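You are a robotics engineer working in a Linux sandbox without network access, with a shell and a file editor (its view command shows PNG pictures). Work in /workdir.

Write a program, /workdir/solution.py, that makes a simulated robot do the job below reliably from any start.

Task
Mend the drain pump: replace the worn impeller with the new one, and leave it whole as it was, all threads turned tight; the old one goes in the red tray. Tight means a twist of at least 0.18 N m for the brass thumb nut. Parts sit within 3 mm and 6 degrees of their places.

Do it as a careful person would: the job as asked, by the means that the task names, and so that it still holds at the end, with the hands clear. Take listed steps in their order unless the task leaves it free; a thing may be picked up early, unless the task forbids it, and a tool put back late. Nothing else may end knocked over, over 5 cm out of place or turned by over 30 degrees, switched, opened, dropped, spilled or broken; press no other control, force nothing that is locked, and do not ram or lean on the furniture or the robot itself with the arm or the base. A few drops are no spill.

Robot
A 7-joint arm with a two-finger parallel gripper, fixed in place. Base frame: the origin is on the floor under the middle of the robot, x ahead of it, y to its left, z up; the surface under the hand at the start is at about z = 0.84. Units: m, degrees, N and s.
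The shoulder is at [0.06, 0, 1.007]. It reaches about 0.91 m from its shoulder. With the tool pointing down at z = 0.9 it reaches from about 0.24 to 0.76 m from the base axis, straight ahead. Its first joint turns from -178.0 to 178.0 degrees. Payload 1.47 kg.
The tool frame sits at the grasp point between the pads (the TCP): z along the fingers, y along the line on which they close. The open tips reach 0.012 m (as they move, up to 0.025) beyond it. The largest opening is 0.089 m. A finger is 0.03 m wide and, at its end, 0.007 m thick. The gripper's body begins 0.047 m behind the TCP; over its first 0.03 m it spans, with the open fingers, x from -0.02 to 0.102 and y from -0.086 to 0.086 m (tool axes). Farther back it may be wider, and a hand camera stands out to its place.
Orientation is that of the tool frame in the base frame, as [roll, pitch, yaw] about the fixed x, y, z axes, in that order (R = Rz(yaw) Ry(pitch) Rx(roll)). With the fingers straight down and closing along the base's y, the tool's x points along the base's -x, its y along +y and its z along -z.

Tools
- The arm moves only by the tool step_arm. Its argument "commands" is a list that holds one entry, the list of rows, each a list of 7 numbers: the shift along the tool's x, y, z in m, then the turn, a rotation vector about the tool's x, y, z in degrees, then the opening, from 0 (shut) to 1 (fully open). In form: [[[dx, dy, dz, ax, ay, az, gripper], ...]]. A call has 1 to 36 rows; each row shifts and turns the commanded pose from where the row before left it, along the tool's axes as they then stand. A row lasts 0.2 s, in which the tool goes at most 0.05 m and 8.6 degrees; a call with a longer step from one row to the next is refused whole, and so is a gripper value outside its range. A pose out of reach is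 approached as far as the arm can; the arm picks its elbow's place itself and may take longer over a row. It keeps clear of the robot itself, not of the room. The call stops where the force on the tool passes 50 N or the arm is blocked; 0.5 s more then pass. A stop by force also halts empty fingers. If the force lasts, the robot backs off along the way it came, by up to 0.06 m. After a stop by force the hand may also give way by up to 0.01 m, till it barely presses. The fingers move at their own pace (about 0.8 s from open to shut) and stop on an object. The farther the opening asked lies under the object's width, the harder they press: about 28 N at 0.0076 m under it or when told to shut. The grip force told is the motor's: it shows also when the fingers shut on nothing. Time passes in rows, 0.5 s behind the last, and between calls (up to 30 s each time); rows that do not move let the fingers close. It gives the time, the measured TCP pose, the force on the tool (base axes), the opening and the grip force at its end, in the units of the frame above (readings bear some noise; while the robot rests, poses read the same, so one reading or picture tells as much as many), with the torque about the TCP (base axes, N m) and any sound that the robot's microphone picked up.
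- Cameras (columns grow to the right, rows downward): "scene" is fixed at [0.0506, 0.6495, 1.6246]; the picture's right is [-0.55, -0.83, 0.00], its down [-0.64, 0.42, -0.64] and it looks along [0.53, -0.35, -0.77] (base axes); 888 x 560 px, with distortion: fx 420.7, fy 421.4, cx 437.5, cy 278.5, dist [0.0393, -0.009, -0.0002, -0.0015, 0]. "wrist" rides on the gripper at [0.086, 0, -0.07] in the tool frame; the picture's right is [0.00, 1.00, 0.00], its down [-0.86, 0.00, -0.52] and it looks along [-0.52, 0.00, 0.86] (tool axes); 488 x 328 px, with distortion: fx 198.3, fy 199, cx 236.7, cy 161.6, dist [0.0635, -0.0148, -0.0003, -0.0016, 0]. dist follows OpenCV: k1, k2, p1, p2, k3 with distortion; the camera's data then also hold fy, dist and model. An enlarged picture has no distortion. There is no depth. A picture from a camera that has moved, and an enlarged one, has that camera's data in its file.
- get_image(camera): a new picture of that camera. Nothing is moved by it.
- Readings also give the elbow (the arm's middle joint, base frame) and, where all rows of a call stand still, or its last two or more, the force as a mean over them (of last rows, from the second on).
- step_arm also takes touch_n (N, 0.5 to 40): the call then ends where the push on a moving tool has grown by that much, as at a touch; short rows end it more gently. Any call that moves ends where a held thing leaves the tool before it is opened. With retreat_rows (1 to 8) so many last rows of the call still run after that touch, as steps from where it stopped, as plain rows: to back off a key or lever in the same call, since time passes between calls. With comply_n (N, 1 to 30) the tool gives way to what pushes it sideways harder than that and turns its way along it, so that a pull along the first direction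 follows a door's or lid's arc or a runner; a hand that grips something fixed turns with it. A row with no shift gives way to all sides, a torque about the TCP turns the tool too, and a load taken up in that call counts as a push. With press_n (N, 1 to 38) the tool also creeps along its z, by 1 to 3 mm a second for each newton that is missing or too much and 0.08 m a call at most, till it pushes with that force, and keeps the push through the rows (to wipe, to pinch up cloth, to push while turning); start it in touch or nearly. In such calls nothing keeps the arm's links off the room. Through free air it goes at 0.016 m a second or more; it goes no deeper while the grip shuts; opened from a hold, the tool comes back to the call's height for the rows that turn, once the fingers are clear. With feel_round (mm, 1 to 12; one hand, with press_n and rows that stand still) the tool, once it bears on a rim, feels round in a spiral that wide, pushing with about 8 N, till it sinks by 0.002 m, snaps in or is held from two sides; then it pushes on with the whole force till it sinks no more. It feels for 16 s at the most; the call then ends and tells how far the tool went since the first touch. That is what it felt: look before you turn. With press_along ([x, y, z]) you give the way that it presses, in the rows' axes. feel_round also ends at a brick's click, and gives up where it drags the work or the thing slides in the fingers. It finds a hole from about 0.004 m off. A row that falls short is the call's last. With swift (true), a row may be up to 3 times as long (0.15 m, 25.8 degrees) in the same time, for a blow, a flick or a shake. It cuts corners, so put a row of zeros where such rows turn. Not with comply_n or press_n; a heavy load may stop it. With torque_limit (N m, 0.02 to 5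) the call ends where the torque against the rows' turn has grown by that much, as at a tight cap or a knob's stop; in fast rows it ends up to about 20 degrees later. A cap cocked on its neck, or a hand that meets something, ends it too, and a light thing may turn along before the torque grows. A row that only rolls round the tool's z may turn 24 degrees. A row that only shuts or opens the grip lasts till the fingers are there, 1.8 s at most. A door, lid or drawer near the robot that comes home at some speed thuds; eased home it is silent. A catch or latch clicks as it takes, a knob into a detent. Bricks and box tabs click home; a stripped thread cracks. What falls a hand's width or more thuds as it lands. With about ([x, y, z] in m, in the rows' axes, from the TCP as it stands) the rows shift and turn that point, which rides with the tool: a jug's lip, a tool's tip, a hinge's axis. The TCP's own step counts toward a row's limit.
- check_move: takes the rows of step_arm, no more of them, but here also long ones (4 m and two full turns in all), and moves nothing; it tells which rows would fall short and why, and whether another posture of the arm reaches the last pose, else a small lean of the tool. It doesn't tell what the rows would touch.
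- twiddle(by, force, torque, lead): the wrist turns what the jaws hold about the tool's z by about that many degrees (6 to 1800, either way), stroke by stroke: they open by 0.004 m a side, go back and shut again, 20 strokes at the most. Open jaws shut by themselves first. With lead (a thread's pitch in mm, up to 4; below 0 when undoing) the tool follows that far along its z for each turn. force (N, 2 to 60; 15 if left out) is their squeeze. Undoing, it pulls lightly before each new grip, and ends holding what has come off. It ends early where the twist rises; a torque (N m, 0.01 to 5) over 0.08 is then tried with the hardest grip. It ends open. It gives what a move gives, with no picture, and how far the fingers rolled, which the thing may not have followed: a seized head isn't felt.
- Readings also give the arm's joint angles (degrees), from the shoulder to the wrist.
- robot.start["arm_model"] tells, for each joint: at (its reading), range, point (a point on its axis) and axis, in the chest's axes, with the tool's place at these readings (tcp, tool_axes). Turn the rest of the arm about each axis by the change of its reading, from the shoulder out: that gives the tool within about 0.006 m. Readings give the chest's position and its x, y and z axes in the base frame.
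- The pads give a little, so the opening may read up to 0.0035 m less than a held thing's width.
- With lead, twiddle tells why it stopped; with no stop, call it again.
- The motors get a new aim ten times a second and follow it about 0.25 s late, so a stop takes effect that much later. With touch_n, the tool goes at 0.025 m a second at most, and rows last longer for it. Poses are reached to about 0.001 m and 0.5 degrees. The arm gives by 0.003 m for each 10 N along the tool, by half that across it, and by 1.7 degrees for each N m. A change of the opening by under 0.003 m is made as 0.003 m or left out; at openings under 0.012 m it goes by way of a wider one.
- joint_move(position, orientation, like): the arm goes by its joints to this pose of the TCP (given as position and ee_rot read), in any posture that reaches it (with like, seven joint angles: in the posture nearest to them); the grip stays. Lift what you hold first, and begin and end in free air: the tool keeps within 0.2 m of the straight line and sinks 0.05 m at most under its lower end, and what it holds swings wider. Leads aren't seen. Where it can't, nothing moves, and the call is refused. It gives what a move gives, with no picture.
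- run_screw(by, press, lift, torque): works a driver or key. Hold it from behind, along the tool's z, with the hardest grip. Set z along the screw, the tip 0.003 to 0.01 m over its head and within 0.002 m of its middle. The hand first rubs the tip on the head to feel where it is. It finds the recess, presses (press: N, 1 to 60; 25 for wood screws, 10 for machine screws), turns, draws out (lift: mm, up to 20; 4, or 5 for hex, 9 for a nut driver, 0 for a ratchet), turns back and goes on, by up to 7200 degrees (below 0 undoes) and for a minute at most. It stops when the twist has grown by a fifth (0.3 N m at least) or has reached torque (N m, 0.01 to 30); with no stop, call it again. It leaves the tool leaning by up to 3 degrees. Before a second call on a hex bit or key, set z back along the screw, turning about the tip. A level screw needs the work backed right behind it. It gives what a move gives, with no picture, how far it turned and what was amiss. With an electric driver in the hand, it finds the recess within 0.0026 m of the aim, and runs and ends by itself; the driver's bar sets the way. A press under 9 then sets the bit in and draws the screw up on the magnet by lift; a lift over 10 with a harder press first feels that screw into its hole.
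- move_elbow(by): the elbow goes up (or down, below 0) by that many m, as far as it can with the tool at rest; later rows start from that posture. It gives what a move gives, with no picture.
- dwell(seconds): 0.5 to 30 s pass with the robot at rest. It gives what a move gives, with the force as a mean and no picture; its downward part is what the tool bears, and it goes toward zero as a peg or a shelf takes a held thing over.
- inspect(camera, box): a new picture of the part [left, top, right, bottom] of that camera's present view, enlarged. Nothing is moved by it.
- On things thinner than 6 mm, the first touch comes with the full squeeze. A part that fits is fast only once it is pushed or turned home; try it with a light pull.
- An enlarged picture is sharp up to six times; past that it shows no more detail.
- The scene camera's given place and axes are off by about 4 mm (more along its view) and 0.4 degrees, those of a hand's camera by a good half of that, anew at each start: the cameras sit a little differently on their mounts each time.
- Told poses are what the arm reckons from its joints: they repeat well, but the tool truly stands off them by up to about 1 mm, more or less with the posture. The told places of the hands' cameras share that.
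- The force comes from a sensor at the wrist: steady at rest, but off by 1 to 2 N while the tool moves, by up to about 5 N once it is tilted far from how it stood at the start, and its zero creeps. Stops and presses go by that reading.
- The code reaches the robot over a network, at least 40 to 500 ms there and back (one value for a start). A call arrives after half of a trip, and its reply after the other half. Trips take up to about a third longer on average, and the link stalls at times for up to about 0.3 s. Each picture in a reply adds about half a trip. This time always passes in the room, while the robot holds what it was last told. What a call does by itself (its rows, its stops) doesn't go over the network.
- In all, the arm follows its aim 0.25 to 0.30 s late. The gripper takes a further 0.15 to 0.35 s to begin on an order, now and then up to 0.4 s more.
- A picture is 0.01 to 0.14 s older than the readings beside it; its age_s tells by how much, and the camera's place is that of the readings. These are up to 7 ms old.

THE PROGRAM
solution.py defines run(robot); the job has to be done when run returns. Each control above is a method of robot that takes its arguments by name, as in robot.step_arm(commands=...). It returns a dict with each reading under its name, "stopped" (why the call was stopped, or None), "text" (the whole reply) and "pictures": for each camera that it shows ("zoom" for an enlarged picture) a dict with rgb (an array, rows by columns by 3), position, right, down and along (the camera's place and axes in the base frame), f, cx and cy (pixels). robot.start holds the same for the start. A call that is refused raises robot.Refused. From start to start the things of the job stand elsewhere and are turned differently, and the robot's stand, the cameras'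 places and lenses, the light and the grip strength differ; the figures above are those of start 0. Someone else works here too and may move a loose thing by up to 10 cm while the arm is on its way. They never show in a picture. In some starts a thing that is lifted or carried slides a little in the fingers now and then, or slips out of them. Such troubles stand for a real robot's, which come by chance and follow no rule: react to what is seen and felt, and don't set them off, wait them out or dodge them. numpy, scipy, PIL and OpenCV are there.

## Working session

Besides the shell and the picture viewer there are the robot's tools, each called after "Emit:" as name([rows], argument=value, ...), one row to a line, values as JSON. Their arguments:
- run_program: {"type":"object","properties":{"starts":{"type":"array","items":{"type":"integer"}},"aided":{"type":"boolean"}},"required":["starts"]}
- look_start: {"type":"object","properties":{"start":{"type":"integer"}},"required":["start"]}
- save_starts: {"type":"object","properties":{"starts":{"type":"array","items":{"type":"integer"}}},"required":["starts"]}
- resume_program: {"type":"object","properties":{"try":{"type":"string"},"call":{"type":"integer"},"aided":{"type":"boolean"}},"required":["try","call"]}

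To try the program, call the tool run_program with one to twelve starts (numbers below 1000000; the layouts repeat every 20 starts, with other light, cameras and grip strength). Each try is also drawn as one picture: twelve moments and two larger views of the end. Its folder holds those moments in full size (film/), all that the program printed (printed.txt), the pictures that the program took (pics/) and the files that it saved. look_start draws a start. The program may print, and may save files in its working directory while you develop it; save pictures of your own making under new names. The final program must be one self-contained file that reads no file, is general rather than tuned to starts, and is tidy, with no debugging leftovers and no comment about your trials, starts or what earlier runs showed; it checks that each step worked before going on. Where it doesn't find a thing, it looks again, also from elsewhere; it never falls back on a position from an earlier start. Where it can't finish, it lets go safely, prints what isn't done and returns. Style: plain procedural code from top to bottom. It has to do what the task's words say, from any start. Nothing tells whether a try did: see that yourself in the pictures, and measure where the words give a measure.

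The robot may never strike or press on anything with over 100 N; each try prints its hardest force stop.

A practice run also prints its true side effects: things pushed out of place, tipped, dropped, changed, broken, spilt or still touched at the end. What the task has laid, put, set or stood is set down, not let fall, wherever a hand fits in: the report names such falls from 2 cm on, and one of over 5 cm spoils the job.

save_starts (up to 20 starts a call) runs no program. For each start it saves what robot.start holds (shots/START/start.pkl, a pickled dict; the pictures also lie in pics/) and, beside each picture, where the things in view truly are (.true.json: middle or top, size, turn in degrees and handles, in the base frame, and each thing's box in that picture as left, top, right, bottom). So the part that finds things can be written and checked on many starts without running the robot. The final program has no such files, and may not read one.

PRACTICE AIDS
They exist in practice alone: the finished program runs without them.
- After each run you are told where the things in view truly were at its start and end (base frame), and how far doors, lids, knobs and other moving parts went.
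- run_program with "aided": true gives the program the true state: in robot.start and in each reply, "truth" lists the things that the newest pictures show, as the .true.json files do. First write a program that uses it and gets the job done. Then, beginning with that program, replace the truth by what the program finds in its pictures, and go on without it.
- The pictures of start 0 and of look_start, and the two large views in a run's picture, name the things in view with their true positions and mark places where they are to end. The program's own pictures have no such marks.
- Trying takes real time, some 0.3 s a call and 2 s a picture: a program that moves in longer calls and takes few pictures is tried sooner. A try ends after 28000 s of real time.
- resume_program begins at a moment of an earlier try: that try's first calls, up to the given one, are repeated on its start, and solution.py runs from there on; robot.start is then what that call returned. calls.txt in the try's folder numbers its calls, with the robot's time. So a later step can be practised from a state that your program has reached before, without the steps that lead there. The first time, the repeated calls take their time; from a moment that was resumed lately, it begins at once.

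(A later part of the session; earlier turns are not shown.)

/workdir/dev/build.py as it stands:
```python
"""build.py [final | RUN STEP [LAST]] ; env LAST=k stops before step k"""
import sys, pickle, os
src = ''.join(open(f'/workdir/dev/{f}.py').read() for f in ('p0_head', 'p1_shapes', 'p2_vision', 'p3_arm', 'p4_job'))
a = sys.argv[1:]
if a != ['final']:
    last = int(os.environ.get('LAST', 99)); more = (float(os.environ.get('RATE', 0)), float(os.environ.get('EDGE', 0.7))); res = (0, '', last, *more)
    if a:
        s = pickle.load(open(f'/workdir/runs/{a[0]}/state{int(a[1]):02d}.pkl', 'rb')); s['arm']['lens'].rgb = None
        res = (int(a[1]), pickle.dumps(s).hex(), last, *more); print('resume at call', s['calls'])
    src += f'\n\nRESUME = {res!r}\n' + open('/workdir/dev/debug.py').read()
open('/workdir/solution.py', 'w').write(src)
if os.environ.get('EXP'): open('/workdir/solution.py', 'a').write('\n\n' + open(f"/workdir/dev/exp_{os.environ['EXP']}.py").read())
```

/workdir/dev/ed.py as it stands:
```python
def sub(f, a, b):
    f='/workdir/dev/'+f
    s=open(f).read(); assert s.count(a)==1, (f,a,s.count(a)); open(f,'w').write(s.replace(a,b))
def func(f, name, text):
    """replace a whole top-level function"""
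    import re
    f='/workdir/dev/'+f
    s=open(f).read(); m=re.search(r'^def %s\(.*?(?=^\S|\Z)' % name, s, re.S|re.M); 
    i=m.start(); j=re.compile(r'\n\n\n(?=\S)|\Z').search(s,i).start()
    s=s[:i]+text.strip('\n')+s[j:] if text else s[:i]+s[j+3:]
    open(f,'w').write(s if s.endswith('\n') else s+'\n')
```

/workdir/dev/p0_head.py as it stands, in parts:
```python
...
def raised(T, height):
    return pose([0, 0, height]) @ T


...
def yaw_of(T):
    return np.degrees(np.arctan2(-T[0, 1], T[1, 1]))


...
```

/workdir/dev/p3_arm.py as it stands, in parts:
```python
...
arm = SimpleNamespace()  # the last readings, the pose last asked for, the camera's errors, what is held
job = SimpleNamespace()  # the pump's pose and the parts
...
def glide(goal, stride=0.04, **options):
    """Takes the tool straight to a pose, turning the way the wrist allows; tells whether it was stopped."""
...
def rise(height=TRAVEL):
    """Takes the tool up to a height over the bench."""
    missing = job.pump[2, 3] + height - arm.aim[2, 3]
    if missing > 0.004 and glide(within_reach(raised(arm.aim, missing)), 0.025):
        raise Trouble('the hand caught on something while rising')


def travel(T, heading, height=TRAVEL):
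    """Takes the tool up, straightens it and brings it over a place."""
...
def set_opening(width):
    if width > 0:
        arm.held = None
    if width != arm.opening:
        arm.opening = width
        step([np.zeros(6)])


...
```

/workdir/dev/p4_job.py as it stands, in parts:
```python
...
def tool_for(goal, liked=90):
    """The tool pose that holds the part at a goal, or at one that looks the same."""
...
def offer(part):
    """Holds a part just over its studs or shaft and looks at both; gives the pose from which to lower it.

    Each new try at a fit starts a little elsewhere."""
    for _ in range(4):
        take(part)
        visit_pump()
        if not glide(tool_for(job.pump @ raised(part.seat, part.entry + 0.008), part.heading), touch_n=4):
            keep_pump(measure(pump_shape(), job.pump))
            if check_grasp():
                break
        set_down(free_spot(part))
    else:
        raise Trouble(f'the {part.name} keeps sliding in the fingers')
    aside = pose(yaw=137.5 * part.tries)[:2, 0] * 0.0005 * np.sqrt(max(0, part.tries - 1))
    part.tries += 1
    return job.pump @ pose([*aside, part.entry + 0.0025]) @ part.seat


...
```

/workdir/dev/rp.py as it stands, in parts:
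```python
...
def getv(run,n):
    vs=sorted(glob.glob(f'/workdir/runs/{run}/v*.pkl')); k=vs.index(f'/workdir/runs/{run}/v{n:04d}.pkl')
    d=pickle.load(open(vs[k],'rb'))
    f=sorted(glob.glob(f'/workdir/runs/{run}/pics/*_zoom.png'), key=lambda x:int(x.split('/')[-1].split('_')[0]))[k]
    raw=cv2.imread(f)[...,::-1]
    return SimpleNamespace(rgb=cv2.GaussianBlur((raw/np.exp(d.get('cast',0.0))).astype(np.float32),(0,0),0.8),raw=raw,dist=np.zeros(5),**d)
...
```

```bash
cd /workdir/runs && grep -nE "TROUBLE|STEP|grasp .* False" 027_start166/log.txt | cut -c1-150; echo; grep -B14 -A6 "caught on" 027_start192/log.txt | cut -c1-190
```

```text
1:   0    0.0 STEP 0 survey [] cpu 1
36:  22   42.2 STEP 1 park ['left nut'] cpu 4
127:  97  174.2 STEP 2 park ['right nut'] cpu 5
209: 166  302.2  grasp right nut False (1.5 0.2 32.8 | 49.6 l0.4) slide [-0.6 -1.1 -0.3] [-0.  -0.   0.1]
217: 171  309.5 STEP 3 park ['cover'] cpu 7
263: 202  348.3 STEP 4 park ['wear plate'] cpu 8
309: 233  389.1 STEP 5 park ['chamber'] cpu 9
354: 263  431.7 STEP 6 park ['cap'] cpu 10
402: 295  473.8 STEP 7 discard ['worn impeller'] cpu 11
448: 322  514.2 STEP 8 fit_impeller ['new impeller'] cpu 12
515: 368  579.2 STEP 9 push_on ['cap'] cpu 13
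583: 415  640.6 STEP 10 slide_on ['chamber'] cpu 14
634: 446  687.0 STEP 11 slide_on ['wear plate'] cpu 16
692: 484  734.4 STEP 12 slide_on ['cover'] cpu 17
750: 522  780.6 STEP 13 screw_on ['left nut'] cpu 19
845: 596  905.6 STEP 14 screw_on ['right nut'] cpu 20
886: 624  945.6  grasp right nut False (-0.5 0.5 33.5 | 63.8 l0.4) slide [-0.  0.  0.] [0. 0. 0.]
894: 629  953.0 TROUBLE the right nut does not stand where it was put
975: 696 1116.0  grasp right nut False (2.1 -0.0 29.8 | 172.7 l2.3) slide [ 2.2 -0.2  2.3] [-0.2 -2.1 -0.1]
1028: 730 1167.6  grasp right nut False (-2.8 0.1 35.4 | -171.9 l1.6) slide [-2.6 -0.9 -2.3] [-0.9  1.4 -0.1]
1123: 794 1255.4  grasp right nut False (-0.6 -0.2 33.4 | -141.1 l0.0) slide [-0. -0.  0.] [-0. -0. -0.]
1130: 799 1262.7 TROUBLE the right nut does not stand where it was put
1259: 897 1471.1  grasp right nut False (-0.8 -0.1 33.0 | -16.9 l0.2) slide [ 1.  -0.2  0.2] [ 0.  0. -0.]
1363: 974 1609.5 STEP 15 tighten ['left nut'] cpu 110
1403:1002 1639.0 STEP 16 tighten ['right nut'] cpu 111
1450:1037 1674.3 STEP 17 withdraw [] cpu 112

 172  366.1    . step 1  p [630.9, 121.8, 991.7] q7 106.7 F [-0.3, 0.2, 0.1] Tz 0.01 w 0.0371  
 173  367.3    . step 1  p [630.8, 120.4, 991.9] q7 106.6 F [-0.1, 0.1, 0.2] Tz 0.0 w 0.0371  
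 174  368.6    . step 1  p [629.5, 121.0, 992.0] q7 107.1 F [-0.2, 0.0, 0.2] Tz 0.01 w 0.0371  
 175  369.8    . step 1  p [630.8, 120.5, 991.9] q7 106.6 F [-0.2, -0.2, 0.2] Tz 0.0 w 0.0371  
 176  371.1    . step 1  p [629.8, 120.9, 992.2] q7 106.6 F [-0.3, 0.1, 0.5] Tz 0.01 w 0.0371  
 177  372.4    . step 1  p [629.9, 120.9, 992.2] q7 106.6 F [-0.1, 0.2, 0.4] Tz 0.01 w 0.0371  
 178  373.6    . step 1  p [630.8, 120.7, 992.1] q7 106.6 F [-0.1, 0.0, 0.2] Tz 0.01 w 0.0371  
 179  375.5    . step 1  p [630.8, 120.8, 992.4] q7 107.0 F [0.0, 0.4, 0.6] Tz 0.0 w 0.0221  
 180  375.5   fit cover L (631.0 120.8 957.2 | 0.2 l0.0) q0.92 p0.83  
 181  378.5    . step 6 {'touch_n': 10} p [630.7, 121.1, 1012.2] q7 106.9 F [-0.3, -0.3, -0.1] Tz 0.01 w 0.0221  
 182  379.7    . step 1  p [630.7, 121.1, 1019.1] q7 106.8 F [-0.1, 0.4, -0.1] Tz 0.02 w 0.0221  
 183  383.6    . step 14  p [405.3, -19.8, 1019.0] q7 82.2 F [-0.1, -0.1, 0.2] Tz 0.01 w 0.0166  ['heard: thud']
 183  383.6 TROUBLE the cover slipped out of the fingers
 184  384.5    . step 2  p [405.7, -19.5, 1022.1] q7 82.3 F [0.0, 0.2, 0.0] Tz 0.0 w 0.0 STOP ['stopped in row 1: the held thing left the tool; the commanded pose is now t']
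 184  384.5 TROUBLE the hand caught on something while rising
 185  385.9    . step 2  p [405.1, -19.4, 1059.7] q7 82.4 F [-0.2, 0.2, 0.4] Tz 0.0 w 0.0  
 186  388.2    . step 1  p [405.2, -19.4, 1059.9] q7 82.3 F [0.0, 0.2, 0.3] Tz 0.01 w 0.089  
 187  391.4    . step 11  p [405.4, -19.4, 1121.1] q7 0.9 F [0.0, 0.2, 0.1] Tz 0.0 w 0.089  
 188  391.4 OVERLOOK [-225 -139 5 | y-0 tilt 0] 188
 189  404.7    . step 16  p [364.0, 58.4, 1061.1] q7 -98.4 F [-0.3, 0.2, 0.5] Tz 0.0 w 0.089  
 191  413.3    . step 34  p [328.8, -70.2, 1061.0] q7 126.8 F [-0.4, 0.3, 0.1] Tz 0.0 w 0.089  
```

```bash
cd /workdir/runs/026_start192 && sed -n '540,724p' calls.txt | awk '{printf "%s:%s%s ", $1, int($2), ($4=="inspect"?"i":($4=="step_arm"?"":$4))}'; echo; ls pics | grep png | tr '\n' ' ' | sed 's/_zoom.png//g'; cat pics/804_zoom.json
```

```text
540:1080i 541:1083 542:1084i 543:1084i 544:1088 545:1089 546:1091 547:1092 548:1093 549:1094 550:1096 551:1097 552:1100 553:1101 554:1106 555:1107 556:1109 557:1111 558:1115 559:1116 560:1118 561:1124 562:1125 563:1129 564:1130 565:1132 566:1137 567:1138 568:1142 569:1144 570:1145 571:1150 572:1152 573:1156 574:1157 575:1158 576:1163 577:1165 578:1169 579:1170 580:1172 581:1177 582:1178 583:1182 584:1183 585:1185 586:1187 587:1189 588:1191 589:1192i 590:1199 591:1199i 592:1201 593:1206 594:1206i 595:1209 596:1209i 597:1212 598:1212i 599:1214 600:1215 601:1216 602:1218 603:1219 604:1220 605:1221 606:1223 607:1224i 608:1227 609:1229 610:1232 611:1232i 612:1236 613:1236i 614:1237i 615:1241 616:1242 617:1245 618:1246 619:1251 620:1253 621:1254 622:1257 623:1260 624:1262 625:1264 626:1268 627:1270 628:1274 629:1275 630:1277 631:1282 632:1283 633:1287 634:1288 635:1290 636:1291 637:1296 638:1298 639:1302 640:1303 641:1305 642:1306 643:1308 644:1312 645:1314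 646:1318 647:1319 648:1321 649:1326 650:1327 651:1331 652:1332 653:1334 654:1338 655:1340 656:1342 657:1343i 658:1346 659:1347i 660:1348i 661:1350 662:1351 663:1351i 664:1354 665:1354i 666:1356 667:1358 668:1359 669:1361 670:1362 671:1364 672:1365 673:1366 674:1367 675:1369 676:1370 677:1371 678:1372 679:1374 680:1375 681:1376 682:1377 683:1379 684:1380 685:1381 686:1382 687:1384 688:1385 689:1386 690:1387 691:1389 692:1390 693:1391 694:1392 695:1394 696:1395 697:1396 698:1397 699:1398 700:1400 701:1401 702:1402 703:1403 704:1405 705:1406 706:1407 707:1408 708:1410 709:1411 710:1412 711:1413 712:1415 713:1416 714:1417 715:1418 716:1420 717:1421 718:1422 719:1424 720:1426 721:1427 722:1428i 723:1429i 724:1431 
000_scene.png 000_wrist.png 001_scene.png 004 013 016 018 021 023 026 028 029 034 037 112 118 121 124 125 128 130 194 199 202 204 205 210 212 221 229 232 234 236 239 241 242 246 248 252 261 263 266 268 271 273 274 278 280 289 295 300 303 305 306 311 313 316 322 328 331 332 336 338 347 353 356 361 364 369 371 373 382 386 388 389 416 418 422 424 426 430 434 436 437 457 459 463 465 468 477 481 483 484 497 500 503 505 507 516 520 522 523 535 538 542 544 546 555 560 562 563 575 577 581 583 585 591 596 598 599 646 649 652 654 656 665 669 671 672 717 719 720 723 725 783 784 788 790 792 794 797 798 802 804 858 860 861 908 911 912 915 917 939 941 942 945 947 964 967 {"position": [0.6536, 0.1043, 1.0669], "right": [-0.946, -0.3243, 0.0024], "down": [-0.2764, 0.8103, 0.5168], "along": [-0.1696, 0.4882, -0.8561], "f": 822.8, "cx": 254.8, "cy": -6.0, "age_s": 0.051}
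```

```bash
cd /workdir && cat > solution.py <<'E'
def run(robot):
    def show(r, tag):
        print(tag, r['position'], 'q7', r['joint angles'][6], 'F', r['wrist_force'], 'T', r['torque'], 'w', r['grip_width'], r['gripper_force'])
    def nuts():
        r = robot.inspect(camera='wrist', box=[100, 60, 400, 320])
        print([(t['name'], t.get('centre'), t.get('yaw'), t.get('foot_top_z'), t.get('tilt')) for t in r['truth'] if 'nut' in t['name'] or 'cover' in t['name']])
    show(robot.start, 'start'); nuts()
    for k in range(48):
        r = robot.step_arm(commands=[[[0, 0, 0.001 * 3 / 360, 0, 0, 3, 0]]])
        if k % 3 == 0: show(r, k)
        if k % 16 == 15: nuts()
E
grep -n -B12 -A12 "624  945.6  grasp" runs/027_start166/log.txt | grep -v "  \. " | cut -c1-170;  grep -n -B12 -A8 "794 1255.4  grasp" runs/027_start166/log.txt | grep -v "  \. " | cut -c1-170; grep CAST runs/027_start166/log.txt
```

```text
875- 618  934.3   fit motor U (527.3 269.5 839.2 | -0.3 l0.3) q0.87 p1.00  
876- 618  934.3   fit motor U (527.3 269.5 839.2 | -0.3 l0.3) q0.87 p1.00  
877- 618  934.3   fit motor L (527.5 269.6 838.2 | -0.2 l0.2) q0.81 p1.00  
882- 624  945.6   fit nut F (387.8 171.2 874.5 | 26.1 l1.9) q0.51 p0.85  
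883- 624  945.6   fit nut F (382.9 170.3 866.0 | 26.6 l7.3) q0.47 p0.89  
884- 624  945.6   fit nut F (377.0 174.3 861.7 | 26.1 l2.5) q0.47 p0.86  
885- 624  945.6   fit nut F (377.1 181.8 854.1 | 26.2 l0.2) q0.43 p0.95  
886: 624  945.6  grasp right nut False (-0.5 0.5 33.5 | 63.8 l0.4) slide [-0.  0.  0.] [0. 0. 0.]
891- 629  953.0   fit nut U (387.8 178.6 839.7 | 26.2 l0.0) q0.53 p1.00  
892- 629  953.0   fit nut U (388.6 177.3 830.6 | 26.2 l0.0) q0.49 p1.00  
893- 629  953.0   fit nut L (387.7 179.4 838.1 | 26.2 l0.0) q0.54 p1.00  
894- 629  953.0 TROUBLE the right nut does not stand where it was put
1112- 788 1244.7   fit motor U (527.1 269.9 843.6 | -0.5 l0.0) q0.44 p1.00  
1113- 788 1244.7   fit motor U (539.6 269.8 842.2 | -0.4 l0.0) q0.60 p0.69  
1114- 788 1244.7   fit motor L (539.5 269.7 838.2 | -0.2 l0.1) q0.62 p0.69  
1119- 794 1255.4   fit nut F (398.9 172.7 873.2 | -129.3 l3.6) q0.51 p0.82  
1120- 794 1255.4   fit nut F (400.1 162.0 874.3 | -129.3 l4.6) q0.55 p0.98  
1121- 794 1255.4   fit nut F (392.4 178.3 858.5 | -129.3 l6.0) q0.54 p0.91  
1122- 794 1255.4   fit nut F (387.4 183.1 854.3 | -129.4 l0.9) q0.53 p0.83  
1123: 794 1255.4  grasp right nut False (-0.6 -0.2 33.4 | -141.1 l0.0) slide [-0. -0.  0.] [-0. -0. -0.]
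1128- 799 1262.7   fit nut U (399.1 181.5 832.8 | -129.4 l0.0) q0.45 p1.00  
1129- 799 1262.7   fit nut U (398.2 177.8 829.2 | -129.4 l0.0) q0.49 p1.00  
1130- 799 1262.7 TROUBLE the right nut does not stand where it was put
  16   31.7 CAST [ 0.04  0.   -0.01]
```

Emit:
resume_program(try="026_start192", call=675, aided=true)

```text
start 192: the program ran to its end; ended at 1433 s after 52 calls; force stops 0; side effects: pump nut is still touched; picture: runs/028_start192/film.png
truly, at the start (base frame, m): new impeller middle [0.61, 0.32, 0.852], turned -70.0 degrees; red pump gasket middle [0.63, 0.12, 0.921], turned -90.0 degrees; grey pump chamber middle [0.63, 0.118, 0.937], turned -90.0 degrees; cream wear plate middle [0.63, 0.12, 0.954], turned -90.0 degrees; blue pump cover middle [0.63, 0.12, 0.97], turned -90.0 degrees; brass thumb nut middle [0.63, 0.168, 0.973], turned -90.0 degrees; brass thumb nut middle [0.63, 0.072, 0.973], turned -90.0 degrees; pump scrap top [0.616, -0.061, 0.844], turned -88.0 degrees; red tray middle [0.616, -0.061, 0.852], turned -88.0 degrees
truly, at the end (base frame, m): red pump gasket middle [0.629, 0.12, 0.921], turned -90.0 degrees; grey pump chamber middle [0.629, 0.118, 0.937], turned -90.0 degrees; cream wear plate middle [0.629, 0.12, 0.954], turned -90.0 degrees; blue pump cover middle [0.629, 0.12, 0.97], turned -90.0 degrees; brass thumb nut middle [0.63, 0.168, 0.973], turned 39.0 degrees; brass thumb nut middle [0.629, 0.072, 0.973], turned 62.0 degrees; worn impeller middle [0.617, -0.062, 0.852], turned -88.0 degrees; pump scrap top [0.616, -0.061, 0.844], turned -88.0 degrees; drain pump motor middle [0.63, 0.12, 0.905], turned -90.0 degrees; green spares tray middle [0.61, 0.32, 0.847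], turned -90.0 degrees; red tray middle [0.616, -0.061, 0.852], turned -88.0 degrees; press stud middle [0.73, 0.42, 0.842], turned 90.0 degrees; sponge middle [0.88, 0.3, 0.856]; press stud middle [0.73, 0.455, 0.842], turned 90.0 degrees; drain pump leaflet middle [0.943, 0.025, 0.973], turned -90.0 degrees; press stud middle [0.73, 0.49, 0.842], turned 90.0 degrees
truly, parts that move: spray bottle trigger turns from 0 (shut) to 20 (open) degrees: -0 at the start, -0 to -0 on the way, -0 at the end; stud press lever turns from 0 (shut) to 38 (open) degrees: -0 at the start, -0 to -0 on the way, -0 at the end; bag sealer arm turns from 0 (shut) to 24 (open) degrees: -0 at the start, -0 to -0 on the way, -0 at the end; stud press ram slides from 0 (shut) to 46 (open) mm: -0 at the start, -0 to -0 on the way, -0 at the end
start [0.6297, 0.1675, 0.9991] q7 23.7 F [-0.4, 0.4, -0.1] T [0.01, -0.06, 0.01] w 0.0269 27.9
[('blue pump cover', [0.629, 0.12, 0.97], -90.0, [0.957, 0.983], 0), ('brass thumb nut', [0.63, 0.168, 0.973], 167.0, [0.963, 0.983], 0), ('brass thumb nut', [0.629, 0.072, 0.973], 62.0, [0.963, 0.983], 0)]
0 [0.6297, 0.1675, 0.9991] q7 26.3 F [-0.3, -0.1, 0.2] T [0.01, -0.12, 0.02] w 0.0269 28.1
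3 [0.6296, 0.1675, 0.9991] q7 35.3 F [-0.4, 0.2, -0.4] T [-0.01, -0.09, 0.03] w 0.0269 28.0
6 [0.6296, 0.1676, 0.9991] q7 43.6 F [-0.4, -0.4, 0.3] T [0.04, -0.11, 0.02] w 0.0269 27.8
9 [0.6296, 0.1676, 0.999] q7 51.8 F [0.0, -0.1, -0.4] T [0.03, -0.07, 0.02] w 0.0269 27.8
12 [0.6296, 0.1677, 0.999] q7 60.5 F [-0.6, 0.3, 0.0] T [0.0, -0.1, 0.03] w 0.0269 28.0
15 [0.6296, 0.1677, 0.999] q7 68.9 F [-0.4, -0.1, -0.5] T [0.04, -0.07, 0.02] w 0.0269 27.7
[('blue pump cover', [0.629, 0.12, 0.97], -90.0, [0.957, 0.983], 0), ('brass thumb nut', [0.63, 0.168, 0.973], 119.0, [0.963, 0.983], 0), ('brass thumb nut', [0.629, 0.072, 0.973], 62.0, [0.963, 0.983], 0)]
18 [0.6296, 0.1678, 0.999] q7 76.8 F [-0.3, 0.0, 0.1] T [0.01, -0.09, 0.02] w 0.0269 27.3
21 [0.6297, 0.1678, 0.9989] q7 85.8 F [-0.3, 0.1, -0.2] T [-0.01, -0.09, 0.02] w 0.0269 27.5
24 [0.6297, 0.1678, 0.9989] q7 94.0 F [-0.4, 0.2, -0.3] T [-0.03, -0.07, 0.03] w 0.0269 27.8
27 [0.6297, 0.1679, 0.9989] q7 101.9 F [2.2, 1.5, -0.2] T [0.06, -0.11, 0.06] w 0.0269 28.0
30 [0.6298, 0.1679, 0.9989] q7 111.1 F [0.3, 1.1, -0.5] T [0.02, -0.25, 0.05] w 0.0269 27.8
[('blue pump cover', [0.629, 0.12, 0.97], -90.0, [0.957, 0.983], 0), ('brass thumb nut', [0.63, 0.168, 0.973], 72.0, [0.963, 0.983], 0), ('brass thumb nut', [0.629, 0.072, 0.973], 62.0, [0.963, 0.983], 0)]
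33 [0.6298, 0.1679, 0.9988] q7 119.1 F [0.9, 3.1, -0.4] T [0.02, -0.16, 0.09] w 0.0269 27.4
36 [0.6298, 0.1678, 0.9987] q7 127.2 F [-1.5, 0.0, 1.0] T [0.02, 0.08, 0.1] w 0.0269 27.2
39 [0.6299, 0.1678, 0.9987] q7 135.4 F [0.4, 1.0, -2.8] T [-0.03, -0.28, 0.09] w 0.0269 28.0
42 [0.6297, 0.1672, 0.9989] q7 144.5 F [-1.2, 0.5, -1.7] T [0.02, -0.09, 0.06] w 0.0262 28.4
45 [0.6297, 0.1674, 0.999] q7 152.2 F [-1.0, 0.2, -2.2] T [-0.03, -0.11, 0.25] w 0.0259 27.6
[('blue pump cover', [0.629, 0.12, 0.97], -90.0, [0.957, 0.983], 0), ('brass thumb nut', [0.63, 0.168, 0.973], 39.0, [0.963, 0.983], 0), ('brass thumb nut', [0.629, 0.072, 0.973], 62.0, [0.963, 0.983], 0)]
```

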